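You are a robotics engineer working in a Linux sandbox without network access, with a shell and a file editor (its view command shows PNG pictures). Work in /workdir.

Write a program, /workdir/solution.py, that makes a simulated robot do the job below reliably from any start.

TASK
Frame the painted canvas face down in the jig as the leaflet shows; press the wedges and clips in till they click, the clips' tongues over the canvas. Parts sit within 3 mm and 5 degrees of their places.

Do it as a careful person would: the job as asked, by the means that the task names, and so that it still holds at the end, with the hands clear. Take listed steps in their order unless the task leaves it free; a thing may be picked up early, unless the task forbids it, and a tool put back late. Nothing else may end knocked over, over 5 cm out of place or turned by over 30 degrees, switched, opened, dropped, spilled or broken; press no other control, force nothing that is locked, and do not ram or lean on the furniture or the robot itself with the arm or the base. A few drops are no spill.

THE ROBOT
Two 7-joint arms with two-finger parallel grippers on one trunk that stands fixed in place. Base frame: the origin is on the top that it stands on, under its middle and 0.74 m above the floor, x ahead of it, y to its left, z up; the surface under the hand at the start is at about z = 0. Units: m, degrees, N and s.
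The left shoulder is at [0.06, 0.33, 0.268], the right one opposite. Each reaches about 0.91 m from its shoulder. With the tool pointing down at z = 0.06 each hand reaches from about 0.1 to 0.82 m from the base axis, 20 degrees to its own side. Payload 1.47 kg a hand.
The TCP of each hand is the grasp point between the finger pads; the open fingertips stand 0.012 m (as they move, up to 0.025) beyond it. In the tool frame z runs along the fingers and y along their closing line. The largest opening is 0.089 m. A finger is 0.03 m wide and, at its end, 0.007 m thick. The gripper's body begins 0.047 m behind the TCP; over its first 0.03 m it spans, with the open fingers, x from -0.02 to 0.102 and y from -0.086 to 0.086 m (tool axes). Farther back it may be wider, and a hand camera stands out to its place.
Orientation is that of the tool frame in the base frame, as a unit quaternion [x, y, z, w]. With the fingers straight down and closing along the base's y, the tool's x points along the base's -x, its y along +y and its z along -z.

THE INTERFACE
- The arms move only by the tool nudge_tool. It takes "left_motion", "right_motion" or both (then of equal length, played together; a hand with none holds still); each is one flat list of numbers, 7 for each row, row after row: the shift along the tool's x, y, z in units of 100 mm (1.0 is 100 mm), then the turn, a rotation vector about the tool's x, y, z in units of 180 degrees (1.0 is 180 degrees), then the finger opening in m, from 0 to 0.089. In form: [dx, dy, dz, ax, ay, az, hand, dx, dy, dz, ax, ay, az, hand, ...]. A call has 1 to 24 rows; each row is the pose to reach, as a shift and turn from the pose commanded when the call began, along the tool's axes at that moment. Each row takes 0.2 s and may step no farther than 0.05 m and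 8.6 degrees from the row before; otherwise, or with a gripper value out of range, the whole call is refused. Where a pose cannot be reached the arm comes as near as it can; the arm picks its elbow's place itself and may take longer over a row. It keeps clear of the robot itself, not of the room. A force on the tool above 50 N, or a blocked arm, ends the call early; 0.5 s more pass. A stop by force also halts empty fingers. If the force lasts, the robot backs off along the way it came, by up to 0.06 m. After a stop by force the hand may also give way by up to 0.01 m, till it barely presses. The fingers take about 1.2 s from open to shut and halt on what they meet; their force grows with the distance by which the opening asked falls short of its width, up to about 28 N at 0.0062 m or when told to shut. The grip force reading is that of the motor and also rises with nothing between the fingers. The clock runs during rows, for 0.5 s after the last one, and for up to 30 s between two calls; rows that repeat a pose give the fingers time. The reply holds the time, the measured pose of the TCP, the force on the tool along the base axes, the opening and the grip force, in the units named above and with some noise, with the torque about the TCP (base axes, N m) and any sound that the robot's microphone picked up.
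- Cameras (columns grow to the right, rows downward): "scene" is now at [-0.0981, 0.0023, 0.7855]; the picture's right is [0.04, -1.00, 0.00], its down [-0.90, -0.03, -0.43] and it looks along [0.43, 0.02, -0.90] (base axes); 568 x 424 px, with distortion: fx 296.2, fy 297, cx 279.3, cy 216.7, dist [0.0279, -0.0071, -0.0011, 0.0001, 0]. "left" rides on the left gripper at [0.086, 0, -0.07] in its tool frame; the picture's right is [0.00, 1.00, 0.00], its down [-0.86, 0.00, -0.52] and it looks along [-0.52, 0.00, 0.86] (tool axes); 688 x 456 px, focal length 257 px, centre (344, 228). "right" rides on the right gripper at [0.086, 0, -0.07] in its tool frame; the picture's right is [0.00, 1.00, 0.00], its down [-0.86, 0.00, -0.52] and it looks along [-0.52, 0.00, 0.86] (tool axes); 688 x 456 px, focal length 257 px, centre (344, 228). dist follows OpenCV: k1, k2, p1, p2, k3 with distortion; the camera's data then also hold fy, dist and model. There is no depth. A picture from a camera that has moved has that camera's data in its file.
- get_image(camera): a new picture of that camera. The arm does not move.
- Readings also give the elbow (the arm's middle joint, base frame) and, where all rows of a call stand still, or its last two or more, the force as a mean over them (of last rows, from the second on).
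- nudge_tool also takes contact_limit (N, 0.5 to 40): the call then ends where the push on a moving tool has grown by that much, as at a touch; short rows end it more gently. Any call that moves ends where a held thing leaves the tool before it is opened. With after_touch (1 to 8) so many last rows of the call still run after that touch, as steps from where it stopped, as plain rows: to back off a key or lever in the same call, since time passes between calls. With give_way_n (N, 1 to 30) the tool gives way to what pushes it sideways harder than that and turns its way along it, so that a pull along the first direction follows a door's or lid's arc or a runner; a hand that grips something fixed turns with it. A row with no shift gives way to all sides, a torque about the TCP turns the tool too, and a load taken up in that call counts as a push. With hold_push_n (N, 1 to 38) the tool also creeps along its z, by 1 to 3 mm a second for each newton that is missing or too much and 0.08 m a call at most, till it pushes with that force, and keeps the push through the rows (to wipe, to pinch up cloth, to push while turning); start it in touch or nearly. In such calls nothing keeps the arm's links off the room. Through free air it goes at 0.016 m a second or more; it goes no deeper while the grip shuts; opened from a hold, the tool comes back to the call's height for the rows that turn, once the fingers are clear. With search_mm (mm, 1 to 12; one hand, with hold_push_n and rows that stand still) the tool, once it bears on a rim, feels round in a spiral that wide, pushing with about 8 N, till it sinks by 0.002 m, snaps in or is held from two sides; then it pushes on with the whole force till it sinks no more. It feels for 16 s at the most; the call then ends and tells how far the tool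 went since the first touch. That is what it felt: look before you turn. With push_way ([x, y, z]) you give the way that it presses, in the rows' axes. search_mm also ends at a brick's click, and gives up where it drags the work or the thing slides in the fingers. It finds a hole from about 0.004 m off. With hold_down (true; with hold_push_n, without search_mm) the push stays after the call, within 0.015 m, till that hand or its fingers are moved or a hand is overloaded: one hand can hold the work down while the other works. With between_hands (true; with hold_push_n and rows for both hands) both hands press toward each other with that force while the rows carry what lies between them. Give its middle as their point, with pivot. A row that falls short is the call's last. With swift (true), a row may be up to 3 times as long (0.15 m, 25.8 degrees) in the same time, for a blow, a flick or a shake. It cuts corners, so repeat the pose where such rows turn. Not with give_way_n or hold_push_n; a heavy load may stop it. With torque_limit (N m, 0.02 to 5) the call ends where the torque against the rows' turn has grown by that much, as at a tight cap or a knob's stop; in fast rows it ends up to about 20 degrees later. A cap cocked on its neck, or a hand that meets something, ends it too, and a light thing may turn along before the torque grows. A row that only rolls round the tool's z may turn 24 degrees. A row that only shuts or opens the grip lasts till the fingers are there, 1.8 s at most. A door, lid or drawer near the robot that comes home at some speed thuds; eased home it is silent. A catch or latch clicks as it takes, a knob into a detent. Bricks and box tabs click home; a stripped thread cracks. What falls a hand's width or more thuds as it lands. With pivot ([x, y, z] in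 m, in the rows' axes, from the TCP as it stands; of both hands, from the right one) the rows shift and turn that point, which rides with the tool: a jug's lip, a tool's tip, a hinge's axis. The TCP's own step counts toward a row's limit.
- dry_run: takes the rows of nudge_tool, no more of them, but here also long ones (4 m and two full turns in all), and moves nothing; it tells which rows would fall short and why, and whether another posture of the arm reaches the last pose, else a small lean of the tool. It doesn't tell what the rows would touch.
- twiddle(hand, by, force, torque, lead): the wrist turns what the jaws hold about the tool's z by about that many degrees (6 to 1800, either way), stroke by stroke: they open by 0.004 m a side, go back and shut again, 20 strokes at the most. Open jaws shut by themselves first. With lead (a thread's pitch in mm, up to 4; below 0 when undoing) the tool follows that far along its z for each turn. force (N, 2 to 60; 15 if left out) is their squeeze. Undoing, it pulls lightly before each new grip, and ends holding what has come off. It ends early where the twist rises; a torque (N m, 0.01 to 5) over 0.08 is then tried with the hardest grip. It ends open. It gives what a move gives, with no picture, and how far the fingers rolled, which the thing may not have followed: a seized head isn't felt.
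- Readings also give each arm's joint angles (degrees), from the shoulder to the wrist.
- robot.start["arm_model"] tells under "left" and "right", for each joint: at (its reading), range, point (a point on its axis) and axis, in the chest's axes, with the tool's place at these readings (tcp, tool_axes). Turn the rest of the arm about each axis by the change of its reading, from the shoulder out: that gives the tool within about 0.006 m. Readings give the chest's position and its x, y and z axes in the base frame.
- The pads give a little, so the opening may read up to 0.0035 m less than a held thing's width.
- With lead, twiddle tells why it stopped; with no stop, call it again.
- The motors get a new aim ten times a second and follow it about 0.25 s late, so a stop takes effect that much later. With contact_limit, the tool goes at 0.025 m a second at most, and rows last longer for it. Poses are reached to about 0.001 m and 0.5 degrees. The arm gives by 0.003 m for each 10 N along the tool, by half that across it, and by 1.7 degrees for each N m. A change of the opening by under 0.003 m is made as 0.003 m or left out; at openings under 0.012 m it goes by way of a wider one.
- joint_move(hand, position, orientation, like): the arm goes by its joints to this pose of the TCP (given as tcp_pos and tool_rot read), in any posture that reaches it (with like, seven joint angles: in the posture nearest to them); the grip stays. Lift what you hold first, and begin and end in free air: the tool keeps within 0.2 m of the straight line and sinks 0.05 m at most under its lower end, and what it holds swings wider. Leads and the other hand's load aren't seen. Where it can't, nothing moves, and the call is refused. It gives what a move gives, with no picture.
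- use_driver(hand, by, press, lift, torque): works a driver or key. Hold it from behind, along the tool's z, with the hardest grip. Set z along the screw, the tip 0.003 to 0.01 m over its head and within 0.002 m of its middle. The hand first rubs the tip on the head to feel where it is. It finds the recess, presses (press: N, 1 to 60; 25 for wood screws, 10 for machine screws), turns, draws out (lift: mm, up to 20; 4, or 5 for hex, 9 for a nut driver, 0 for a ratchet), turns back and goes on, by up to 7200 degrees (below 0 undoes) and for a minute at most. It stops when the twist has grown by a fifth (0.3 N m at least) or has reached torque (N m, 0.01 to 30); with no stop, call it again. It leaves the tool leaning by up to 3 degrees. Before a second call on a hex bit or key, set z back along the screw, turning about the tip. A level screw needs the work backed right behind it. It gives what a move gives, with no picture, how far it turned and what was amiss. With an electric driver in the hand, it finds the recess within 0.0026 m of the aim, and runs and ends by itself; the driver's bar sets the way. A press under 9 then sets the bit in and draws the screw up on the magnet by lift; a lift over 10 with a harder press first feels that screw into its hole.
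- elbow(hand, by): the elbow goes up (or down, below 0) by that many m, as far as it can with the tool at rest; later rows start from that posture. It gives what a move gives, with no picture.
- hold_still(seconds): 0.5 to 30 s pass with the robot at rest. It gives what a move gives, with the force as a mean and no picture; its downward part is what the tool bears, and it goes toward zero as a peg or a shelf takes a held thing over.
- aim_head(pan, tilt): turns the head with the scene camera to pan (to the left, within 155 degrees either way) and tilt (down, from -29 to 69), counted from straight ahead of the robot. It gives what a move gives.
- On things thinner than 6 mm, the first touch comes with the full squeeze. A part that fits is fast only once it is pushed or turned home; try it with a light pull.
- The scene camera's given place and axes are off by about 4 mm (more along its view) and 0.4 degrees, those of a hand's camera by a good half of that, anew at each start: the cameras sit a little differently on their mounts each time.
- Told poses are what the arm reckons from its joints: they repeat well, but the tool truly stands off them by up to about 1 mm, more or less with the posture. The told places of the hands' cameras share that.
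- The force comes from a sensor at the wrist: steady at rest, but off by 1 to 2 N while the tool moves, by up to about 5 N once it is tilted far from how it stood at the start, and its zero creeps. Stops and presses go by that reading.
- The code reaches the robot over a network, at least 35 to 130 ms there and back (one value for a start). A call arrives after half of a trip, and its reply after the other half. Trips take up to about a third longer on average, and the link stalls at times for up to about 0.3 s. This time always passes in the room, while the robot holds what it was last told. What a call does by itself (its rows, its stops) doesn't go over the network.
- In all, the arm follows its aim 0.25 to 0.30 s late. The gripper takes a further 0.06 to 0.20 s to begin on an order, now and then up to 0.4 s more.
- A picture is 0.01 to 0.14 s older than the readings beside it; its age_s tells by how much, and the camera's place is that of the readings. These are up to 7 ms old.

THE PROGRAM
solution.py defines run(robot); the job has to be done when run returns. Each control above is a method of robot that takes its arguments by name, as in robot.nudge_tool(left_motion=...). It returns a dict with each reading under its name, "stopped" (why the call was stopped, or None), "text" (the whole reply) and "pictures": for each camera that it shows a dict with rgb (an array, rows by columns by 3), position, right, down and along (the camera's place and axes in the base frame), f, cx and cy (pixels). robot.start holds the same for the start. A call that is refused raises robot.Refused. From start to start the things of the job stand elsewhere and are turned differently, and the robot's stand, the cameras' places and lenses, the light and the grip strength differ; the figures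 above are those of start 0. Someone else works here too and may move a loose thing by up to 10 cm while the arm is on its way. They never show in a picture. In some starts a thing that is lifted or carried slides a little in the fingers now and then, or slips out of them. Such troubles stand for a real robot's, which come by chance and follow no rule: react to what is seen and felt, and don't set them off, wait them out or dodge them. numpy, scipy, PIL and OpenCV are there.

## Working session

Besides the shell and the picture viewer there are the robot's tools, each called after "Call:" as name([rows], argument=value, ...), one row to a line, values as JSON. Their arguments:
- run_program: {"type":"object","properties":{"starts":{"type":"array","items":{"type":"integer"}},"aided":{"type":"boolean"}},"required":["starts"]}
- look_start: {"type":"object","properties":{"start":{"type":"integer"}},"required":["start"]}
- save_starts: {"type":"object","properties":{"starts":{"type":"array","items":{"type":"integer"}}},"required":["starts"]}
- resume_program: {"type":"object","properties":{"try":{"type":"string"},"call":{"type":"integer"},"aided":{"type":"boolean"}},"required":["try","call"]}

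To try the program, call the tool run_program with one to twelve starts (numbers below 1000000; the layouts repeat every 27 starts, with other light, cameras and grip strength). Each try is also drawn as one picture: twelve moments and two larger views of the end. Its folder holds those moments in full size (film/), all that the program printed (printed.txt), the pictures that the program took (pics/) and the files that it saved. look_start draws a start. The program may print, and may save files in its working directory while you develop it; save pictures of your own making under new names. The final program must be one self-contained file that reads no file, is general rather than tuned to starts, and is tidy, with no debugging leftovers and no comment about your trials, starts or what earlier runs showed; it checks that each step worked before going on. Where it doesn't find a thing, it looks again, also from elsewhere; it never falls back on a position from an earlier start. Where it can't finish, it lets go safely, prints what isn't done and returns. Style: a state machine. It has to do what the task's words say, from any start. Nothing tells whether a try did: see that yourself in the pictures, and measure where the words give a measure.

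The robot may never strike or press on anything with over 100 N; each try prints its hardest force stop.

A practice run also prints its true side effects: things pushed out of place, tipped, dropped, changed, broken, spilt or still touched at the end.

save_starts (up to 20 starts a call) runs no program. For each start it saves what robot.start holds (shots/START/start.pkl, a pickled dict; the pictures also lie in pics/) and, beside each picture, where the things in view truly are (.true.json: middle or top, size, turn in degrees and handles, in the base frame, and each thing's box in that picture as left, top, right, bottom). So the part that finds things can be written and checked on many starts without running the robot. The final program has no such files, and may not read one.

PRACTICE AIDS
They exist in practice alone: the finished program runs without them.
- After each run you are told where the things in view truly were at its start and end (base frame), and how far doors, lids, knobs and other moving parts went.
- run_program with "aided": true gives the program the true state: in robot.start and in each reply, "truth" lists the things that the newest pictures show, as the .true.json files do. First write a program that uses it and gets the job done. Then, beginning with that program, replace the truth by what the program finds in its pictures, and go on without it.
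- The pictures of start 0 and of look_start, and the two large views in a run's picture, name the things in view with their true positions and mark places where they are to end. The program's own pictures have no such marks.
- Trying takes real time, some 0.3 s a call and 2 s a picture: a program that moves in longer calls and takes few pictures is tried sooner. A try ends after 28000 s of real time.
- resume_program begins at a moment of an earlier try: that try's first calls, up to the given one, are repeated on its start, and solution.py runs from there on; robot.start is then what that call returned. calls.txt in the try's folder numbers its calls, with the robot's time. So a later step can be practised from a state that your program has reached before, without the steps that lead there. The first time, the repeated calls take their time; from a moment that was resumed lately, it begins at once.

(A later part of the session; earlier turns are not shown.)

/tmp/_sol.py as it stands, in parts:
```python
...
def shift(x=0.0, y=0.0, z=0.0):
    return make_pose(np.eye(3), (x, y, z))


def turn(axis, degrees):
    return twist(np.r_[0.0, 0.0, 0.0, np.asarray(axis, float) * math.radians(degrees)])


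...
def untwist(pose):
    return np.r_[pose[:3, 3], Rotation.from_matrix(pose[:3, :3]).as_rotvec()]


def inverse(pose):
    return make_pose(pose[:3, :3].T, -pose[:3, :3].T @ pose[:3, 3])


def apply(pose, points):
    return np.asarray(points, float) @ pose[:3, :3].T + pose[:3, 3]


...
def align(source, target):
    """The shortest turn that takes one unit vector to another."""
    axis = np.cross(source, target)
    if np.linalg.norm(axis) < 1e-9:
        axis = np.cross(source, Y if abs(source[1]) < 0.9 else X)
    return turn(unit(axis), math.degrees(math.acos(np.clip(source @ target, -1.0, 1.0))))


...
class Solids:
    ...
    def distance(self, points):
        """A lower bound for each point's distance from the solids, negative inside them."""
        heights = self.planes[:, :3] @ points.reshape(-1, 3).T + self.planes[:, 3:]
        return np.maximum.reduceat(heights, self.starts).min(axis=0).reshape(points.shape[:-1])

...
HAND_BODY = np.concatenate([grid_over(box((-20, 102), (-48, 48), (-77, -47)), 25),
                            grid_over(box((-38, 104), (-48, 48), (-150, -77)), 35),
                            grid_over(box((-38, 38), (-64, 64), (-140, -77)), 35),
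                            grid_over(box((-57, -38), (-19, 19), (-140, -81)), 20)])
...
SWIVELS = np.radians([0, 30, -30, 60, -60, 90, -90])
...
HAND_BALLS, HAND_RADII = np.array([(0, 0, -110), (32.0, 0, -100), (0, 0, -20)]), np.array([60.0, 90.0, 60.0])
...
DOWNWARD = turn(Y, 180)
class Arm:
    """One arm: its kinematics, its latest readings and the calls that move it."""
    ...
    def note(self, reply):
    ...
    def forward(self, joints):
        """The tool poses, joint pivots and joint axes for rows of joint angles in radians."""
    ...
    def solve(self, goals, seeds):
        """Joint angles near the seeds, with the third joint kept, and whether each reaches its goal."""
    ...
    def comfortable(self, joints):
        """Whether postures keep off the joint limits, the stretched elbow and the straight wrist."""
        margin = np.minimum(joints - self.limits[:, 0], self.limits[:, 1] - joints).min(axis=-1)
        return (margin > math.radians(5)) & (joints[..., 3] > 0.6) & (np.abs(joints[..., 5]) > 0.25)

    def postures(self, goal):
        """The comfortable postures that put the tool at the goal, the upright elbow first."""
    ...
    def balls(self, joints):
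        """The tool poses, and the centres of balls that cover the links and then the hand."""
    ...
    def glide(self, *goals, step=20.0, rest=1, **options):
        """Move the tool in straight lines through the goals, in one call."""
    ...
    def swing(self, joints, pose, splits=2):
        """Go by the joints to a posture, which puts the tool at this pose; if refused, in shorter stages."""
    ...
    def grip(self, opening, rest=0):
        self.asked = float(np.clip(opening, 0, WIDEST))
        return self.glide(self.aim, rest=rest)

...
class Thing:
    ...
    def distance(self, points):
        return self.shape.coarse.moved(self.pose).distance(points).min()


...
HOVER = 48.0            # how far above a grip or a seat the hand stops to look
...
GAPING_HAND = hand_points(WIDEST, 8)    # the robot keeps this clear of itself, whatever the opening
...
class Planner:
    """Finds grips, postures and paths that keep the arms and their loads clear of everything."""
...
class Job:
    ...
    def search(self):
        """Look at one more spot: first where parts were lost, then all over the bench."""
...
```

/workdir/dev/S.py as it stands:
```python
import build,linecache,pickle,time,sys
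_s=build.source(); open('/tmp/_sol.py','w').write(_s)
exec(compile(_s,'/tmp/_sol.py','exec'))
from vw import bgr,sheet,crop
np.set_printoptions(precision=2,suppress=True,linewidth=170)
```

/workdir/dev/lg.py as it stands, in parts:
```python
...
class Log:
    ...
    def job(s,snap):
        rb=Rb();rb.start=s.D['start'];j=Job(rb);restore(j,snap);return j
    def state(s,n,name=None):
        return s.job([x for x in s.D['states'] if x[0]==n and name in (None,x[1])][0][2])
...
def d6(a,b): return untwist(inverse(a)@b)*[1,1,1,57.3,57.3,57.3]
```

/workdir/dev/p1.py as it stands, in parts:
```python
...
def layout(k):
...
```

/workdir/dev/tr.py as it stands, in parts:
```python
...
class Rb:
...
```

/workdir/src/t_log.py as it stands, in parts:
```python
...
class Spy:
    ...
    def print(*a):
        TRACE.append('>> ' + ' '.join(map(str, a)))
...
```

```bash
cd /workdir/dev; cat build.py; cat ../src/t_y.py | head -40; grep -rl "dry_run\|would" ../runs/*/printed.txt | head; cat > t39.py <<'E'
from p1 import *
sc=layout(4);pl=Planner(sc);arm=sc.arms[1]
spot=np.array([126,263,0.]);b=math.degrees(math.atan2(*(spot-arm.base)[1::-1]))
for lean in (40,50,60):
  for dh in (-30,-15,0,15,30):
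    # camera up, tip toward the base
    tool=shift(*spot[:2],10)@turn(Z,b+dh)@turn(Y,lean)@DOWNWARD@shift(z=-20)
    goal=tool
    wrist = apply(goal, (0, 0, -250)) - arm.base
    upright = align(goal[:3, 2], -Z) @ goal
    bearing, heading = math.atan2(wrist[1], wrist[0]), math.atan2(-upright[0, 1], upright[1, 1])
    seeds = [(arm.sense * bearing - 0.8 * s, 0, s, 2.2, 0, 0.9, arm.sense * (bearing - heading) + np.pi) for s in SWIVELS]
    j,r=arm.solve(goal,seeds);j=(j+np.pi)%(2*np.pi)-np.pi
    print(lean,dh,'post',sc.fixed.distance(apply(tool,GAPING_HAND)).min().round(),'floor',apply(tool,HAND_BODY)[:,2].min().round(),r*1,arm.comfortable(j)*1,np.degrees(j[0]).round(),np.degrees(j[1]).round(), np.linalg.norm(apply(tool,HAND_BALLS)-arm.pivots[1],axis=1).round())
E
python3 t39.py
```

```text
import sys,glob,os
def source(tail=None):
    s=''.join(open(f).read() for f in sorted(glob.glob('/workdir/src/[a-h]_*.py')))
    if tail:
        for t in tail.split(','): s+='\n\n'+open('/workdir/src/%s.py'%t).read()
    return s.rstrip()+'\n'
if __name__=='__main__':
    open('/workdir/solution.py','w').write(source(sys.argv[1] if len(sys.argv)>1 else None))
def run(robot):
    np.set_printoptions(precision=1,suppress=True)
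    arms={n:Arm(robot,n) for n in ('left','right')};why=set()
    F=lambda a,q: a.forward(q[None])[0][0]
    def dry(arm,*Ps):
        rows=[]
        for P in Ps:
            d=untwist(inverse(arm.pose)@P);rows+=np.r_[d[:3]/100,d[3:]/np.pi,0.03].tolist()
        r=robot.dry_run(**{arm.name+'_motion':rows})
        t=' '.join(l for l in r['text'].split('\n') if not l.startswith(('left_','right_','chest','head','t:')))
        if 'every row' not in t: why.add(t[:330])
        return 'every row' in t
    L,R=arms['left'],arms['right']
    for name,arm,other,c,azs in (('other',R,L,L.base,(-30,-70)),('own',L,R,L.base,(0,-60)),('post',R,L,np.zeros(3),(0,50))):
        other.swing(other.home,F(other,other.home))
        for az in azs:
          for roll in (0,90,180):
            out=[]
            for lean,z in ((0,35),(25,35),(45,35),(65,35),(0,200)):
                def P(d,z=z): return shift(c[0],c[1],z)@turn(Z,az)@shift(d)@turn(Y,lean)@DOWNWARD@turn(Z,180+roll)
                if lean==0 and z==35:
                    js=arm.postures(P(260,330))
                    if not len(js): out.append('noik');break
                    try: arm.swing(js[0],P(260,330))
                    except Trouble: out.append('ref');break
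                lo,hi=40,260
                if not dry(arm,P(260)): out.append('-');continue
                while hi-lo>6:
                    m=(lo+hi)/2
                    if dry(arm,P(260),P(m)): hi=m
                    else: lo=m
                out.append(round(hi))
            print(name,az,roll,out)
    for w in list(why)[:5]: print(w)
../runs/005_start1/printed.txt
../runs/008_start1/printed.txt
../runs/009_start1/printed.txt
../runs/026_start0/printed.txt
40 -30 post -34.0 floor 48.0 [0 0 0 0 0 0 0] [1 1 0 0 0 1 1] [  77.   69.    0.   44.   14.  104. -159.] [  64.   71.   30.   47.  -10.  102. -146.] [689. 659. 659.]
40 -15 post -51.0 floor 48.0 [0 0 0 0 0 0 0] [1 1 0 0 0 1 0] [  80.   69.    0.   43.    7.  106. -169.] [  67.   71.   30.   47.  -16.  106. -156.] [696. 664. 662.]
40 0 post -58.0 floor 48.0 [0 0 0 0 0 0 0] [0 1 1 0 0 0 0] [  84.   69.    0.   43.   -0.  107. -180.] [  70.   71.   30.   47.  -23.  109. -166.] [698. 665. 662.]
40 15 post -57.0 floor 48.0 [0 0 0 0 0 0 0] [1 0 1 0 0 0 0] [ 87.  69.   0.  43.  -7. 106. 169.] [  74.   71.   30.   47.  -30.  110. -177.] [696. 664. 662.]
40 30 post -60.0 floor 48.0 [0 0 0 0 0 0 0] [1 0 1 0 0 0 0] [ 91.  69.   0.  44. -14. 104. 159.] [ 77.  70.  30.  47. -38. 109. 171.] [689. 659. 659.]
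50 -30 post -31.0 floor 31.0 [0 0 0 0 0 0 0] [1 1 0 0 0 0 1] [  76.   72.    0.   43.   16.  112. -160.] [  62.   74.   30.   46.   -7.  109. -145.] [706. 678. 665.]
50 -15 post -48.0 floor 31.0 [0 0 0 0 0 0 0] [0 1 0 0 0 0 0] [  80.   72.    0.   42.    8.  115. -170.] [  66.   74.   30.   46.  -14.  114. -153.] [715. 684. 668.]
50 0 post -62.0 floor 31.0 [0 0 0 0 0 0 0] [0 1 1 0 0 0 0] [  84.   72.    0.   42.   -0.  116. -180.] [  70.   73.   30.   46.  -20.  118. -163.] [718. 686. 669.]
50 15 post -56.0 floor 31.0 [0 0 0 0 0 0 0] [0 0 1 0 0 0 0] [ 88.  72.   0.  42.  -8. 115. 170.] [  74.   73.   30.   46.  -28.  120. -173.] [715. 684. 668.]
50 30 post -58.0 floor 31.0 [0 0 0 0 0 0 0] [1 0 1 0 0 0 0] [ 92.  72.   0.  43. -16. 112. 160.] [ 78.  73.  30.  46. -38. 119. 175.] [706. 678. 665.]
60 -30 post -28.0 floor 11.0 [0 0 0 0 0 0 0] [1 1 0 0 0 0 0] [  75.   74.    0.   42.   16.  120. -162.] [  61.   77.   30.   46.   -4.  116. -144.] [723. 695. 670.]
60 -15 post -42.0 floor 11.0 [0 0 0 0 0 0 0] [0 1 1 0 0 0 0] [  79.   74.    0.   41.    8.  123. -171.] [  65.   76.   30.   45.  -11.  122. -151.] [732. 703. 673.]
60 0 post -57.0 floor 11.0 [0 0 0 0 0 0 0] [0 1 1 0 0 0 0] [  84.   74.    0.   41.   -0.  124. -180.] [  70.   76.   30.   45.  -17.  126. -159.] [735. 705. 675.]
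60 15 post -57.0 floor 11.0 [0 0 0 0 0 0 0] [0 1 1 0 0 0 0] [ 88.  74.   0.  41.  -8. 123. 171.] [  74.   76.   30.   45.  -25.  129. -168.] [732. 703. 673.]
60 30 post -59.0 floor 11.0 [0 0 0 0 0 0 0] [1 0 1 0 0 0 0] [ 93.  74.   0.  42. -16. 120. 162.] [  79.   75.   30.   46.  -36.  129. -180.] [723. 695. 670.]
```

```bash
cd /workdir/dev; cat ../runs/026_start0/printed.txt | cut -c1-400; sed -i 's/arm=sc.arms\[1\]/arm=sc.arms[0]/' t39.py; python3 t39.py
```

```text
other -30 0 [171, 88, 85, 85, 191]
other -30 90 [171, 136, 126, 116, 222]
other -30 180 [178, 129, 92, 88, 243]
other -70 0 [167, 81, 85, 81, 191]
other -70 90 [167, 126, 119, 105, 205]
other -70 180 [171, 122, 85, 81, 236]
own 0 0 [171, 88, 85, 85, 122]
own 0 90 [171, 140, 129, 116, 153]
own 0 180 [208, 143, 95, 85, 174]
own -60 0 [171, 88, 88, 85, 122]
own -60 90 [171, 129, 119, 109, 153]
own -60 180 [205, 147, 85, 85, 174]
post 0 0 [71, 47, 47, 47, 43]
post 0 90 [116, 105, 78, 68, 64]
post 0 180 [119, 68, 47, 43, 78]
post 50 0 ['ref']
post 50 90 ['-', '-', '-', '-', '-']
post 50 180 ['ref']
left hand would fall short: row 2 (row 2: the arm would meet the robot's body; short by 0.004 m and 0.0 degrees; no clear posture reaches the last pose from here; it does with the tool turned by [0.0, 15.0, 0.0] degrees about the base axes)
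right hand would fall short: row 2 (row 2: the arm would meet the other arm; short by 0.021 m and 0.0 degrees; no clear posture reaches the last pose from here; it does with the tool turned by [14.0, 5.0, 0.0] degrees about the base axes)
right hand would fall short: row 2 (row 2: the arm would meet the robot's body; short by 0.03 m and 0.0 degrees; no clear posture reaches the last pose from here; it does with the tool turned by [14.0, 5.0, 0.0] degrees about the base axes)
right hand would fall short: row 2 (row 2: the arm would meet the other arm; short by 0.006 m and 0.0 degrees; no clear posture reaches the last pose from here; it does with the tool turned by [13.0, -8.0, 0.0] degrees about the base axes)
right hand would fall short: row 2 (row 2: the arm would meet the other arm; short by 0.005 m and 0.0 degrees; no clear posture reaches the last pose from here; it does with the tool turned by [-4.0, 15.0, 0.0] degrees about the base axes)
40 -30 post -19.0 floor 48.0 [1 1 1 1 1 1 1] [0 0 0 1 0 1 1] [ 64.  -6.   0. 168.  -9.  58. 176.] [ 35.  -7.  30. 168.  -5.  57. 172.] [233. 203. 256.]
40 -15 post -8.0 floor 48.0 [1 1 1 1 1 1 1] [0 0 0 1 0 1 1] [ 55.  -5.   0. 167.  -5.  58. 178.] [ 26.  -6.  30. 167.  -1.  58. 175.] [237. 206. 257.]
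40 0 post -7.0 floor 48.0 [1 1 1 1 1 1 1] [0 0 0 0 0 1 1] [ 46.  -5.   0. 167.   0.  58. 180.] [ 17.  -6.  30. 167.   3.  58. 177.] [238. 207. 257.]
40 15 post -8.0 floor 48.0 [1 1 1 1 1 1 1] [0 0 0 0 1 1 1] [  37.   -5.    0.  167.    5.   58. -178.] [  8.  -6.  30. 167.   8.  58. 179.] [237. 206. 257.]
40 30 post -19.0 floor 48.0 [1 1 1 1 1 1 1] [0 0 0 0 1 1 1] [  27.   -6.    0.  168.    9.   58. -176.] [  -1.   -7.   30.  168.   13.   58. -179.] [233. 203. 256.]
50 -30 post 2.0 floor 31.0 [1 1 1 1 1 0 0] [0 0 0 0 1 1 1] [ 65.   6.   0. 160.  -9.  64. 177.] [  34.    7.   30.  160.  -13.   64. -179.] [256. 224. 262.]
50 -15 post 13.0 floor 31.0 [1 1 1 1 1 0 0] [0 0 0 1 1 1 0] [ 55.   7.   0. 159.  -4.  64. 179.] [  24.    8.   30.  159.   -9.   65. -178.] [259. 227. 263.]
50 0 post 14.0 floor 31.0 [1 1 1 1 1 0 0] [0 0 0 1 1 1 0] [ 46.   7.   0. 158.   0.  64. 180.] [  14.    8.   30.  158.   -4.   65. -176.] [261. 228. 264.]
50 15 post 13.0 floor 31.0 [1 1 1 1 1 0 0] [0 0 0 1 1 0 1] [  36.    7.    0.  159.    4.   64. -179.] [   4.    8.   30.  159.    0.   64. -175.] [259. 227. 263.]
50 30 post 1.0 floor 31.0 [1 1 1 1 1 0 0] [0 0 0 1 0 1 1] [  26.    6.    0.  160.    9.   64. -177.] [  -5.    7.   30.  160.    5.   63. -174.] [256. 224. 262.]
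60 -30 post 15.0 floor 11.0 [1 1 1 1 1 0 0] [0 0 1 1 1 0 0] [ 66.  18.   0. 152.  -8.  71. 178.] [  33.   21.   30.  151.  -18.   73. -173.] [278. 245. 269.]
60 -15 post 26.0 floor 11.0 [1 1 1 1 1 0 0] [0 0 1 1 1 1 0] [ 56.  18.   0. 150.  -4.  71. 179.] [  23.   21.   30.  150.  -14.   73. -171.] [281. 248. 270.]
60 0 post 34.0 floor 11.0 [1 1 1 1 1 0 0] [0 0 0 1 1 0 0] [ 46.  18.   0. 150.   0.  72. 180.] [  12.   22.   30.  150.  -10.   73. -170.] [283. 249. 270.]
60 15 post 27.0 floor 11.0 [1 1 1 1 1 0 0] [0 1 0 1 1 0 1] [  35.   18.    0.  150.    4.   71. -179.] [   2.   21.   30.  150.   -6.   71. -169.] [281. 248. 270.]
60 30 post 15.0 floor 11.0 [1 1 1 1 1 0 0] [0 1 0 1 1 0 1] [  25.   18.    0.  152.    8.   71. -178.] [  -8.   21.   30.  152.   -1.   70. -169.] [278. 245. 269.]
```

```bash
cd /workdir/dev; cat > ../src/t_y.py <<'E'
import pickle
def run(robot):
    arms={n:Arm(robot,n) for n in ('left','right')};out=[]
    F=lambda a,q: a.forward(q[None])[0][0]
    def dry(arm,*Ps):
        rows=[]
        for P in Ps:
            d=untwist(inverse(arm.pose)@P);rows+=np.r_[d[:3]/100,d[3:]/np.pi,0.03].tolist()
        r=robot.dry_run(**{arm.name+'_motion':rows})
        return ' '.join(l for l in r['text'].split('\n') if not l.startswith(('left_','right_','chest','head','t:')))
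    L,R=arms['left'],arms['right']
    for name,arm,other,c,azs in (('own',L,R,L.base,(12,-45)),('other',R,L,L.base,(-45,))):
        other.swing(other.home,F(other,other.home))
        for az in azs:
          for roll in (0,45,90,135,180,-90):
            def P(d,z,lean): return shift(c[0],c[1],z)@turn(Z,az)@shift(d)@turn(Y,lean)@DOWNWARD@turn(Z,180+roll)
            js=arm.postures(P(280,330,0))
            if not len(js): print(name,az,roll,'noik');continue
            try: arm.swing(js[0],P(280,330,0))
            except Trouble: print(name,az,roll,'ref');continue
            for lean in (0,15,25,35,50,60):
              for z in (25,50,75,110,160):
                ds=[270]+list(np.linspace(236,60,23))
                Ps=[P(d,z,lean) for d in ds]
                try: t=dry(arm,*Ps)
                except robot.Refused as e: t='REF '+str(e)
                out.append(dict(name=name,az=az,roll=roll,lean=lean,z=z,ds=ds,Ps=Ps,text=t,joints=arm.joints,other=other.joints))
    pickle.dump(dict(out=out,start=robot.start),open('dry.pkl','wb'))
    print(out[3]['text'][:900])
E
python3 build.py t_y
```

```text
(no output)
```

Call:
run_program(starts=[4], aided=true)

```text
start 4: the program ran to its end; ended at 94 s after 560 calls; force stops 0; side effects: none; picture: runs/028_start4/film.png
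truly, at the start (base frame, m): frame molding middle [0.355, 0.099, 0.009], turned -180.0 degrees; frame molding middle [0.208, 0.182, 0.009], turned -178.0 degrees; frame molding middle [0.269, -0.292, 0.009], turned -5.0 degrees; frame molding middle [0.342, -0.358, 0.009], turned -1.0 degrees; painted canvas middle [0.424, -0.512, 0.013], turned -92.0 degrees; corner wedge middle [0.126, 0.263, 0.008], turned 2.0 degrees; canvas clip middle [0.163, 0.073, 0.008], turned 65.0 degrees; corner wedge middle [0.469, -0.032, 0.008], turned 143.0 degrees; canvas clip middle [0.356, 0.175, 0.008], turned -59.0 degrees; corner wedge middle [0.085, 0.035, 0.008], turned -30.0 degrees; canvas clip middle [0.514, 0.181, 0.008], turned -27.0 degrees; corner wedge middle [0.412, 0.45, 0.008], turned 107.0 degrees; canvas clip middle [0.419, 0.196, 0.008], turned 65.0 degrees; clip block middle [0.35, 0.32, 0.007], turned -90.0 degrees; framing leaflet middle [0.607, -0.069, 0.133], turned -92.0 degrees
truly, at the end (base frame, m): frame molding middle [0.355, 0.099, 0.009], turned -180.0 degrees; frame molding middle [0.208, 0.182, 0.009], turned -178.0 degrees; frame molding middle [0.269, -0.292, 0.009], turned -5.0 degrees; frame molding middle [0.342, -0.358, 0.009], turned -1.0 degrees; painted canvas middle [0.424, -0.512, 0.013], turned -92.0 degrees; corner wedge middle [0.126, 0.263, 0.008], turned 2.0 degrees; canvas clip middle [0.163, 0.073, 0.008], turned 65.0 degrees; corner wedge middle [0.469, -0.032, 0.008], turned 143.0 degrees; canvas clip middle [0.356, 0.175, 0.008], turned -59.0 degrees; corner wedge middle [0.085, 0.035, 0.008], turned -30.0 degrees; canvas clip middle [0.514, 0.181, 0.008], turned -27.0 degrees; corner wedge middle [0.412, 0.45, 0.008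], turned 107.0 degrees; canvas clip middle [0.419, 0.196, 0.008], turned 65.0 degrees; clip block middle [0.35, 0.32, 0.007], turned -90.0 degrees
left hand would fall short: row 16, 17, 18, 19, 20, 21, 22, 23, 24 (row 16: joint 2, 4 at its end (1 is at the shoulder); short by 0.007 m and 0.0 degrees; no clear posture reaches the last pose from here)
```

```bash
cd /workdir/dev; cat > t40.py <<'E'
from tr import *
import re
D=pickle.load(open('../runs/028_start4/dry.pkl','rb'));rb=Rb();rb.start=D['start'];L=Arm(rb,'left')
rows={};lim=[]
for o in D['out']:
    t=o['text'];m=re.search(r'\(row (\d+): (.*?); short by ([\d.]+) m and ([\d.]+)',t)
    if not m: s='ok' if 'every' in t else '?'
    else:
        k=int(m[1])-1;d=o['ds'][k]+1000*float(m[3]);w='b' if 'body' in m[2] else 'o' if 'other' in m[2] else 'j' if 'joint' in m[2] else 'x'
        s='-' if k==0 else '%d%s'%(d,w)
        if k and w in 'bo': lim.append((o['name'],o['az'],o['roll'],o['lean'],o['z'],d,shift(*(1000*float(m[3]))*apply(turn(Z,o['az']),X))@o['Ps'][k]))
    rows.setdefault((o['name'],o['az'],o['roll']),{}).setdefault(o['lean'],[]).append(s)
for k,v in rows.items():
    if k[1]==12 and k[2] not in (0,180): continue
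    print(k,' | '.join('%d: %s'%(l,' '.join(x)) for l,x in v.items()))
pickle.dump(lim,open('lim.pkl','wb'))
E
python3 t40.py
```

```text
('own', 12, 0) 0: 180j 170j 157j 131j 127b | 15: 114b 106b 100b 102b 102b | 25: 97j 91j 90b 84b 86b | 35: 84b 91b 91b 75b 75b | 50: 85b 90b 90b 74b 74b | 60: 88b 89b 89b 73b 71b
('own', 12, 180) 0: 212b 203b 196b 180b 172b | 15: 196b 164b 161b 144b 155b | 25: 156b 140b 128b 140b 132b | 35: 115b 115b 106b 130b 135b | 50: 86b 88b 88b 140b 131b | 60: 86b 87b 87b 116b 124b
('own', -45, 0) 0: 180b 170j 157j 131j 127b | 15: 108j 100b 96b 101b 101b | 25: 84b 91j 90b 84b 86b | 35: 84b 91b 91b 77b 76b | 50: 86b 90b 90b 76b 76b | 60: 88b 89b 89b 75b 74b
('own', -45, 45) 0: 180j 170j 157j 130j 121b | 15: 114b 117b 118b 105b 105b | 25: 116b 116b 116b 104b 106b | 35: 114b 114b 112b 102b 107b | 50: 109b 109b 96b 96b 103b | 60: 103b 103b 91b 91b 98b
('own', -45, 90) 0: 180j 170j 156j 155b 147b | 15: 141j 138b 138b 137b 133b | 25: 135b 135b 132b 123b 124b | 35: 131b 131b 119b 118b 121b | 50: 123b 123b 111b 110b 113b | 60: 117b 117b 105b 104b 106b
('own', -45, 135) 0: 180j 170j 156j 130j 124b | 15: 125b 127b 127b 114b 122b | 25: 126b 126b 126b 113b 107b | 35: 124b 124b 121b 111b 108b | 50: 118b 118b 105b 105b 104b | 60: 113b 113b 100b 100b 99b
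('own', -45, 180) 0: 212b 203b 196b 179b 172b | 15: 196b 155b 164b 144b 156b | 25: 156b 140b 128b 132b 132b | 35: 116b 112b 105b 130b 135b | 50: 87b 91b 91b 132b 131b | 60: 89b 90b 90b 116b 124b
('own', -45, -90) 0: 180j 170j 157j 154b 147b | 15: 141j 138b 138b 137b 132b | 25: 135b 135b 132b 123b 124b | 35: 130b 130b 118b 118b 121b | 50: 122b 122b 110b 110b 112b | 60: 116b 116b 104b 104b 106b
('other', -45, 0) 0: 180o 181o 181o 181o 196o | 15: 116o 122o 130o 156o 171o | 25: 86b 92o 99o 135o 155o | 35: 86b 92b 92b 112o 138o | 50: 88b 92b 92b 78o 112o | 60: 90b 91b 91b 77b 94o
('other', -45, 45) 0: 180o 182o 181o 181o 186o | 15: 116o 122o 130o 146o 162o | 25: 117b 117b 117b 125o 146o | 35: 115b 115b 113b 102o 129o | 50: 109b 109b 97b 97b 107o | 60: 104b 104b 92b 92b 94o
('other', -45, 90) 0: 180o 181o 181o 181o 214o | 15: 141b 137b 137b 148o 203o | 25: 134b 134b 132b 125o 189o | 35: 130b 130b 123b 141o 173o | 50: 122b 122b 110b 120o 151o | 60: 116b 116b 104b 104b 136o
('other', -45, 135) 0: 180o 181o 181o 181o 187o | 15: 125b 128b 130o 147o 165o | 25: 127b 127b 127b 124o 153o | 35: 124b 124b 122b 112b 139o | 50: 118b 118b 106b 106b 120o | 60: 113b 113b 100b 100b 107o
('other', -45, 180) 0: 180o 181o 181o 181o 246o | 15: 151b 151b 145b 202o 223o | 25: 131b 130b 124o 193o 204o | 35: 110b 110b 103o 175o 182o | 50: 88b 91b 108o 142o 153o | 60: 90b 90b 90b 118o 133o
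('other', -45, -90) 0: 180o 181o 190o 194o 215o | 15: 142b 139o 145o 151o 204o | 25: 136b 136b 133b 142o 190o | 35: 131b 131b 119b 143o 173o | 50: 123b 123b 111b 121o 151o | 60: 117b 117b 105b 105b 136o
```

```bash
cd /workdir/dev; cat > t41.py <<'E'
from lg import *
for run,ns in (('027_start4',(173,223,247)),('027_start23',(183,196))):
  L=Log(run)
  for n in ns:
    j=L.state(n,'approach');m=j.move;a=m.arm
    tool=shift(z=HOVER)@m.thing.pose@m.grip.pose
    r=tool[:3,3]-a.base
    print(n,'pick',np.degrees(m.pick).round(),'tcp r',np.linalg.norm(r[:2]).round(),'z',r[2].round(),'az',np.degrees(np.arctan2(r[1],r[0])).round(),'leanaz',np.degrees(np.arctan2(-tool[1,2],-tool[0,2])).round(),'lean',np.degrees(np.arccos(-tool[2,2])).round(),'x',tool[:3,0].round(2))
    s=[x for x in L.D['states'] if x[0]>n and x[1]=='recover'][0];j2=L.job(s[2]);a2=[x for x in j2.arms if x.name==a.name][0]
    print('   got',np.degrees(a2.joints).round(),d6(tool,a2.pose).round(), 'balls',np.linalg.norm(a.balls(a2.joints[None])[1][0]-a.pivots[1],axis=1).round())
print(a.pivots.round(), a.axes.round(2),np.degrees(a.zero).round())
E
python3 t41.py
```

```text
173 pick [ 18. -32.  30. 170.  14.  75. -12.] tcp r 99.0 z 83.0 az -45.0 leanaz -42.0 lean 35.0 x [ 0.61 -0.55 -0.57]
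   got [ 25. -30.  22. 169.  10.  73.  -8.] [ 6.  1. -6.  0.  1.  0.] balls [  0. 104. 208. 298. 315. 254. 207. 185. 204. 192. 262. 234. 212. 193. 224. 205.]
223 pick [ 82. -32. -30. 171. -17.  75.   8.] tcp r 97.0 z 78.0 az -47.0 leanaz -63.0 lean 35.0 x [ 0.37 -0.73 -0.57]
   got [ 74. -30. -21. 170. -13.  73.   7.] [ 5. -1. -5. -0.  1. -3.] balls [  0. 104. 208. 298. 313. 251. 203. 179. 184. 199. 256. 228. 207. 191. 223. 207.]
247 pick [ 18. -32.  30. 170.  14.  75. -12.] tcp r 98.0 z 83.0 az -46.0 leanaz -43.0 lean 35.0 x [ 0.6  -0.56 -0.57]
   got [ 16. -31.  30. 169.  12.  75. -12.] [ 4. -7. -9.  0.  0.  0.] balls [  0. 104. 208. 298. 316. 256. 209. 187. 208. 194. 264. 235. 212. 192. 223. 202.]
183 pick [-23. -26.   0. 169.   5.  71.   6.] tcp r 110.0 z 78.0 az 12.0 leanaz 31.0 lean 35.0 x [ 0.7   0.43 -0.57]
   got [-25. -25.   2. 169.   6.  71.   4.] [ 2. -1. -5. -0.  0. -0.] balls [  0. 104. 208. 298. 316. 256. 209. 187. 204. 198. 267. 239. 218. 200. 231. 212.]
196 pick [-23. -26.   0. 170.   6.  71.   6.] tcp r 108.0 z 78.0 az 12.0 leanaz 32.0 lean 35.0 x [ 0.7   0.43 -0.57]
   got [-25. -27.   2. 169.   6.  72.   5.] [ 3. -1. -7. -0.  1. -0.] balls [  0. 104. 208. 298. 315. 255. 208. 186. 203. 196. 265. 237. 216. 198. 229. 210.]
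[[ 60. 330. 268.]
 [ 60. 330. 268.]
 [-12. 465. 518.]
 [ 26. 439. 543.]
 [297. 219. 578.]
 [297. 219. 578.]
 [354. 168. 481.]] [[ 0.    0.   -1.  ]
 [ 0.88  0.47  0.  ]
 [ 0.25 -0.46 -0.85]
 [ 0.63  0.74 -0.22]
 [-0.74  0.66  0.12]
 [ 0.67  0.74 -0.  ]
 [ 0.    0.    1.  ]] [  62.  -31.  -25.  126.  -13.   83. -138.]
```

```bash
cd /workdir/dev; cat > t42.py <<'E'
from tr import *
qs=[]
for f in glob.glob('../runs/02[4-7]*/log.pkl'):
    D=pickle.load(open(f,'rb'))
    for n,name,s in D['states']:
        for a in s['arms'].values(): qs.append((tuple(np.degrees(a['joints']).round()),f[8:19],name,n))
seen=set()
for q in sorted(qs,key=lambda q:-q[0][3]):
    if q[0] not in seen and len(seen)<22: seen.add(q[0]);print(np.array(q[0]),*q[1:])
E
python3 t42.py; grep -h "fall short\|meet" ../runs/02[4-7]*/trace.txt | cut -c1-300 | head -5; python3 - <<'E'
import pickle,re
D=pickle.load(open('/workdir/runs/028_start4/dry.pkl','rb'))
print({re.sub(r'[\d.]+ (m|deg)','',m) for o in D['out'] for m in re.findall(r'\(row \d+: ([^;]*);',o['text'])})
E
```

```text
[-55. -36.  31. 176.  47.  28. -52.] 027_start15 grasp 111
[ 16. -33.  40. 175.  15.  44. 127.] 027_start15 release 133
[  9. -29.  -0. 174.  -0.  35. -81.] 024_start16 insert 364
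[-47. -15.  28. 174.  64.   9. -66.] 027_start15 carry 115
[-20. -17.  35. 173. -17.  50. 152.] 024_start5/ carry 185
[  9. -24.  -1. 173.  -0.  30. -82.] 024_start16 release 366
[ 10. -24.  -1. 173.  -1.  31. -81.] 027_start15 release 510
[ 26. -59. -71. 173. -61.  96.   8.] 024_start13 recover 218
[-113.  -25.   46.  173.   26.   54.  -13.] 024_start13 carry 227
[-38. -18.  36. 172.  25.  25. 150.] 024_start16 carry 80
[  0. -62. -58. 172. -60.  86. -14.] 024_start16 grasp 335
[  6. -52. -73. 172. -70.  74.  -7.] 024_start16 carry 338
[ 19. -45.  34. 172.  15.  59. 124.] 027_start15 check 135
[ 76. -17. -27. 172. -43.  56. 164.] 027_start9/ carry 187
[ 46. -40. -70. 171. -61.  44.  31.] 024_start5/ carry 117
[-13. -31.  31. 171.  -9.  63. 143.] 024_start5/ grasp 182
[ 44. -22.   8. 171. -10.  43. 149.] 024_start16 release 104
[  33.  -29.   -2.  171.    9.   51. -155.] 024_start16 insert 420
[  35.  -24.   -2.  171.   10.   47. -155.] 024_start16 release 422
[ 42. -56.   1. 171.   4.  79.  11.] 024_start9/ choose 466
[  8. -14.  -0. 171.  -0.  23. -47.] 027_start19 carry 169
[153. -17. -30. 171. -36.  51. -15.] 027_start19 carry 328
{'the arm would meet the other arm', 'joint 2, 4 at its end (1 is at the shoulder)', 'joint 4 at its end (1 is at the shoulder)', "the arm would meet the robot's body"}
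```

```bash
cd /workdir/dev; cat > ../src/t_y.py <<'E'
import pickle
def run(robot):
    np.set_printoptions(precision=0,suppress=True)
    now=robot.start;robot.start=pickle.load(open('/workdir/runs/027_start4/log.pkl','rb'))['start']
    L=Arm(robot,'left');L.note(now);L.aim=L.pose;L.asked=30
    T=lambda r:' '.join(l for l in r['text'].split('\n') if not l.startswith(('left_','right_','chest','head','t:')))[:260]
    def dry(arm,*Ps):
        rows=[]
        for P in Ps:
            d=untwist(inverse(arm.pose)@P);rows+=np.r_[d[:3]/100,d[3:]/np.pi,0.03].tolist()
        return T(robot.dry_run(**{arm.name+'_motion':rows}))
    c=L.base
    def P(d,z,lean,roll=0,az=-45): return shift(c[0],c[1],z)@turn(Z,az)@shift(d)@turn(Y,lean)@DOWNWARD@turn(Z,180+roll)
    for d,z,lean in ((99,83,35),(130,83,35),(130,40,35),(99,40,35),(90,40,35),(130,60,25),(99,40,25),(99,70,25),(130,83,35),(130,130,35),(90,130,35)):
        g=P(d,z,lean);t=dry(L,g);r=L.glide(g);p=L.pose[:3,3]-c
        print(d,z,lean,'dry',t[:100],'| got',np.array([np.linalg.norm(p[:2]),p[2]]),np.degrees(L.joints),T(r))
E
python3 build.py t_y
```

```text
(no output)
```

Call:
resume_program(try="027_start4", call=180, aided=true)

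```text
start 4: the program ran to its end; ended at 333 s after 22 calls; force stops 0; side effects: none; picture: runs/029_start4/film.png
truly, at the start (base frame, m): frame molding middle [0.355, 0.099, 0.009], turned -180.0 degrees; frame molding middle [0.208, 0.182, 0.009], turned -178.0 degrees; frame molding middle [0.269, -0.292, 0.009], turned -5.0 degrees; frame molding middle [0.342, -0.358, 0.009], turned -1.0 degrees; painted canvas middle [0.424, -0.512, 0.013], turned -92.0 degrees; corner wedge middle [0.126, 0.263, 0.008], turned 2.0 degrees; canvas clip middle [0.163, 0.073, 0.008], turned 65.0 degrees; corner wedge middle [0.469, -0.032, 0.008], turned 143.0 degrees; canvas clip middle [0.356, 0.175, 0.008], turned -59.0 degrees; corner wedge middle [0.085, 0.035, 0.008], turned -30.0 degrees; canvas clip middle [0.514, 0.181, 0.008], turned -27.0 degrees; corner wedge middle [0.412, 0.45, 0.008], turned 107.0 degrees; canvas clip middle [0.419, 0.196, 0.008], turned 65.0 degrees; clip block middle [0.35, 0.32, 0.007], turned -90.0 degrees; framing leaflet middle [0.607, -0.069, 0.133], turned -92.0 degrees
truly, at the end (base frame, m): frame molding middle [0.305, -0.012, 0.021], turned 180.0 degrees; frame molding middle [0.394, -0.101, 0.021], turned 90.0 degrees; frame molding middle [0.216, -0.101, 0.021], turned -90.0 degrees; frame molding middle [0.305, -0.189, 0.021], turned 0.0 degrees; painted canvas middle [0.424, -0.512, 0.013], turned -92.0 degrees; corner wedge middle [0.126, 0.263, 0.008], turned 2.0 degrees; canvas clip middle [0.163, 0.073, 0.008], turned 65.0 degrees; corner wedge middle [0.394, -0.189, 0.027], turned 180.0 degrees; canvas clip middle [0.356, 0.175, 0.008], turned -59.0 degrees; corner wedge middle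 [0.085, 0.035, 0.008], turned -30.0 degrees; canvas clip middle [0.514, 0.181, 0.008], turned -27.0 degrees; corner wedge middle [0.394, -0.012, 0.027], turned 90.0 degrees; canvas clip middle [0.419, 0.196, 0.008], turned 65.0 degrees; clip block middle [0.35, 0.32, 0.007], turned -90.0 degrees; felt pad middle [0.424, -0.512, 0.002], turned -92.0 degrees
0.007 m and 1.0 degrees) left joints allow a turn about the tool's z of: [160.0, -160.0]
130 83 35 dry every row is in reach | got [130.  83.] [ 24. -22.  22. 165.   7.  71.  -7.] left joints allow a turn about the tool's z of: [180.0, -230.0]
130 40 35 dry every row is in reach | got [130.  40.] [ 22. -12.  24. 166.   5.  60.  -5.] left joints allow a turn about the tool's z of: [170.0, -210.0]
99 40 35 dry left hand would fall short: row 1 (row 1: the arm would meet the robot's body; short by 0.004 m and  | got [103.  40.] [ 24. -18.  24. 171.   8.  60.  -7.] left hand out of reach, approached as far as the arm can: row 2 (row 2: the arm would meet the robot's body; short by 0.004 m and 0.0 degrees) left joints allow a turn about the tool's z of: [10.0, 0.0]
90 40 35 dry left hand would fall short: row 1 (row 1: the arm would meet the robot's body; short by 0.013 m and  | got [103.  40.] [ 24. -18.  24. 171.   8.  60.  -7.] left hand out of reach, approached as far as the arm can: row 1 (row 1: the arm would meet the robot's body; short by 0.013 m and 0.0 degrees) left joints allow a turn about the tool's z of: [10.0, 0.0]
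130 60 25 dry every row is in reach | got [130.  60.] [ 27. -30.  22. 173.  12.  62.  -9.] left joints allow a turn about the tool's z of: [160.0, -130.0]
99 40 25 dry every row is in reach | got [99. 40.] [ 30. -34.  22. 180.  14.  59. -10.] left joints allow a turn about the tool's z of: [10.0, 0.0]
99 70 25 dry left hand would fall short: row 1 (row 1: the arm would meet the robot's body; short by 0.03 m and 0 | got [99. 40.] [ 30. -34.  22. 180.  14.  59. -10.] left hand out of reach, approached as far as the arm can: row 1 (row 1: the arm would meet the robot's body; short by 0.015 m and 0.0 degrees) left joints allow a turn about the tool's z of: [10.0, 0.0]
130 83 35 dry every row is in reach | got [131.  83.] [ 24. -22.  23. 164.   7.  71.  -7.] left joints allow a turn about the tool's z of: [180.0, -230.0]
130 130 35 dry every row is in reach | got [130. 130.] [ 25. -31.  21. 161.   7.  83.  -8.] left joints allow a turn about the tool's z of: [250.0, -160.0]
90 130 35 dry left hand would fall short: row 1 (row 1: the arm would meet the robot's body; short by 0.004 m and  | got [ 94. 130.] [ 27. -41.  19. 167.   8.  87. -10.] left hand out of reach, approached as far as the arm can: row 2 (row 2: the arm would meet the robot's body; short by 0.004 m and 0.0 degrees) left joints allow a turn about the tool's z of: [10.0, 0.0]
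```

```bash
cd /workdir/dev; python3 - <<'E'
s=open('../src/t_y.py').read()
s=s[:s.index('    for d,z,lean in')]+'''    def G(*Ps):
        r=L.glide(*Ps);p=L.pose[:3,3]-c;print('  got',np.array([np.linalg.norm(p[:2]),p[2]]),np.degrees(L.joints))
    for z,lean,roll in ((83,35,0),(40,35,0),(83,25,0),(83,45,0)):
        G(P(160,z+20,lean));G(P(160,z,lean))
        Ps=[P(d,z,lean) for d in np.arange(156,70,-4)]
        print(z,lean,'fine',dry(L,*Ps)[22:36],dry(L,*Ps).split('(')[-1][:90],'| one',dry(L,Ps[-1]).split('(')[-1][:90])
        G(*Ps)
    G(P(160,100,35));G(P(260,200,35))
    for by in (-0.1,):
        robot.elbow(hand='left',by=by);L.note(robot.hold_still(seconds=0.5));print(np.degrees(L.joints))
        G(P(160,83,35));G(*[P(d,83,35) for d in np.arange(156,70,-4)])
'''
open('../src/t_y.py','w').write(s)
E
python3 build.py t_y
```

```text
(no output)
```

Call:
resume_program(try="027_start4", call=180)

```text
start 4: the program ran to its end; ended at 359 s after 30 calls; force stops 0; side effects: none; picture: runs/030_start4/film.png
truly, at the start (base frame, m): frame molding middle [0.355, 0.099, 0.009], turned -180.0 degrees; frame molding middle [0.208, 0.182, 0.009], turned -178.0 degrees; frame molding middle [0.269, -0.292, 0.009], turned -5.0 degrees; frame molding middle [0.342, -0.358, 0.009], turned -1.0 degrees; painted canvas middle [0.424, -0.512, 0.013], turned -92.0 degrees; corner wedge middle [0.126, 0.263, 0.008], turned 2.0 degrees; canvas clip middle [0.163, 0.073, 0.008], turned 65.0 degrees; corner wedge middle [0.469, -0.032, 0.008], turned 143.0 degrees; canvas clip middle [0.356, 0.175, 0.008], turned -59.0 degrees; corner wedge middle [0.085, 0.035, 0.008], turned -30.0 degrees; canvas clip middle [0.514, 0.181, 0.008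], turned -27.0 degrees; corner wedge middle [0.412, 0.45, 0.008], turned 107.0 degrees; canvas clip middle [0.419, 0.196, 0.008], turned 65.0 degrees; clip block middle [0.35, 0.32, 0.007], turned -90.0 degrees; framing leaflet middle [0.607, -0.069, 0.133], turned -92.0 degrees
truly, at the end (base frame, m): frame molding middle [0.305, -0.012, 0.021], turned 180.0 degrees; frame molding middle [0.394, -0.101, 0.021], turned 90.0 degrees; frame molding middle [0.216, -0.101, 0.021], turned -90.0 degrees; frame molding middle [0.305, -0.189, 0.021], turned 0.0 degrees; painted canvas middle [0.424, -0.512, 0.013], turned -92.0 degrees; corner wedge middle [0.126, 0.263, 0.008], turned 2.0 degrees; canvas clip middle [0.163, 0.073, 0.008], turned 65.0 degrees; corner wedge middle [0.394, -0.189, 0.027], turned 180.0 degrees; canvas clip middle [0.356, 0.175, 0.008], turned -59.0 degrees; corner wedge middle [0.085, 0.035, 0.008], turned -30.0 degrees; canvas clip middle [0.514, 0.181, 0.008], turned -27.0 degrees; corner wedge middle [0.394, -0.012, 0.027], turned 90.0 degrees; canvas clip middle [0.419, 0.196, 0.008], turned 65.0 degrees; clip block middle [0.35, 0.32, 0.007], turned -90.0 degrees; felt pad middle [0.424, -0.512, 0.002], turned -92.0 degrees
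  got [160. 103.] [ 23. -19.  22. 158.   6.  75.  -6.]
  got [160.  83.] [ 23. -16.  23. 159.   6.  70.  -6.]
83 35 fine hort: row 15,  row 15: the arm would meet the robot's body; short by 0.006 m and 0.0 degrees; no clear po | one row 1: the arm would meet the robot's body; short by 0.034 m and 0.0 degrees; no clear pos
  got [106.  83.] [ 26. -29.  22. 169.   9.  73.  -9.]
  got [159.  60.] [ 22. -10.  24. 160.   4.  64.  -4.]
  got [159.  40.] [ 21.  -6.  24. 161.   3.  60.  -2.]
40 35 fine hort: row 16,  row 16: the arm would meet the robot's body; short by 0.006 m and 0.0 degrees; no clear po | one row 1: the arm would meet the robot's body; short by 0.03 m and 0.0 degrees; no clear post
  got [103.  40.] [ 24. -18.  24. 171.   8.  60.  -6.]
  got [160. 104.] [ 26. -32.  21. 165.   9.  71.  -9.]
  got [160.  83.] [ 26. -27.  22. 166.   9.  65.  -8.]
83 25 fine hort: row 15,  row 15: the arm would meet the robot's body; short by 0.004 m and 0.0 degrees; no clear po | one row 1: the arm would meet the robot's body; short by 0.032 m and 0.0 degrees; no clear pos
  got [104.  83.] [ 30. -45.  19. 176.  12.  73. -10.]
  got [160. 103.] [ 22.  -7.  24. 151.   2.  80.  -3.]
  got [159.  83.] [ 21.  -4.  24. 152.   1.  76.  -1.]
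83 45 fine hort: row 14,  row 14: the arm would meet the robot's body; short by 0.004 m and 0.0 degrees; no clear po | one row 1: the arm would meet the robot's body; short by 0.035 m and 0.0 degrees; no clear pos
  got [108.  83.] [ 23. -14.  23. 162.   4.  76.  -5.]
  got [160. 100.] [ 23. -18.  23. 158.   6.  74.  -6.]
  got [260. 200.] [ 22.  -9.  23. 131.   2.  92.  -3.]
[-44. -50.  74. 129.  28. 104. -39.]
  got [160.  83.] [-30. -57.  79. 156.  40.  89. -42.]
  got [106.  83.] [-17. -62.  72. 166.  40.  92. -43.]
```

```bash
cd /workdir/dev; cat > t43.py <<'E'
from tr import *
lim=pickle.load(open('lim.pkl','rb'));c=np.array([60,330,0.]);sh=c+268*Z
rows={}
for name,az,roll,lean,z,d,P in lim:
    if az!=-45 or roll in(-90,45,135): continue
    pts=apply(P,GAPING_HAND);r=np.linalg.norm((pts-c)[:,:2],axis=1);k=r.argmin()
    b=apply(P,np.r_[HAND_BALLS[:2],[(0,0,-180),(0,0,-250)]]);ds=np.linalg.norm(b-sh,axis=1)
    rows.setdefault((name,roll,lean),[]).append('%d@%d(%s)'%(r[k],pts[k,2],','.join('%d'%x for x in ds[[0,1,3]])) if r[k]>88 or name=='other' and ds[0]<200 else '%d@%d'%(r[k],pts[k,2]))
for k,v in rows.items(): print(*k,' '.join(v))
E
python3 t43.py
```

```text
own 0 0 123@165(223,255,180) 70@300
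own 0 15 65@142 61@167 66@202 66@252
own 0 25 66@122 72@172 66@207 68@257
own 0 35 78@23 84@48 84@73 72@108 72@158
own 0 50 80@28 83@53 83@78 72@113 72@163
own 0 60 82@31 83@56 83@81 72@116 71@166
own 90 0 82@163 74@213
own 90 15 81@120 81@145 80@180 77@230
own 90 25 82@36 82@61 79@86 70@121 71@171
own 90 35 81@44 81@69 69@94 68@129 71@179
own 90 50 80@56 80@81 68@106 67@141 70@191
own 90 60 80@63 80@88 68@113 67@148 69@198
own 180 0 109@175(250,229,212) 100@200(229,207,205) 93@225(212,188,204) 76@260 69@310
own 180 15 109@96(262,235,260) 68@121 77@146 57@181 69@231
own 180 25 83@110 67@135 55@160 59@195 59@245
own 180 35 59@122 55@147 48@172 73@207 78@257
own 180 50 57@133 61@158 61@183 102@218(233,200,323) 101@268(218,188,326)
own 180 60 78@136 79@161 79@186 105@221(235,203,334) 113@271(225,196,340)
other 0 0 123@165(223,255,180) 124@190(210,243,183) 124@215(199,232,189) 124@250(187,220,203) 139@300(196,228,242)
other 0 15 81@117(198,231,180) 87@142(187,220,188) 95@167(180,214,200) 121@202(191,223,235) 136@252(199,228,270)
other 0 25 68@122(195,228,192) 74@147(182,215,197) 81@172(172,205,207) 117@207(190,221,250) 137@257(201,228,286)
other 0 35 80@23 85@48 85@73(186,218,235) 102@108(187,217,259) 126@158(201,225,297)
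other 0 50 82@28 85@53 85@78 73@113(184,211,269) 103@163(199,220,308)
other 0 60 84@31 85@56 85@81 73@116 88@166(196,214,310)
other 90 0 107@78(223,232,180) 108@103(210,218,183) 108@128(199,205,189) 108@163(187,192,203) 141@213(214,216,256)
other 90 15 84@95 80@120(199,205,203) 80@145(186,191,207) 91@180(183,187,228) 146@230(231,231,299)
other 90 25 81@36 81@61 79@86 72@121(181,183,240) 136@171(235,234,317)
other 90 35 80@44 80@69 73@94 91@129(215,214,288) 123@179(236,234,330)
other 90 50 79@56 79@81 67@106 77@141 108@191(238,233,346)
other 90 60 79@63 79@88 67@113 67@148 99@198(237,232,352)
other 180 0 77@175 78@200 78@225(199,175,189) 78@260(187,159,203) 142@310(246,214,284)
other 180 15 64@96 64@121 58@146(193,165,215) 115@181(236,204,279) 136@231(251,217,317)
other 180 25 58@110 57@135 51@160(194,163,232) 120@195(246,213,306) 131@245(250,217,331)
other 180 35 53@122 53@147 46@172(195,163,246) 118@207(247,214,321) 125@257(245,213,339)
other 180 50 58@133 61@158 78@183 112@218(242,209,333) 123@268(240,209,348)
other 180 60 79@136 79@161 79@186 107@221(236,204,336) 122@271(234,205,349)
```

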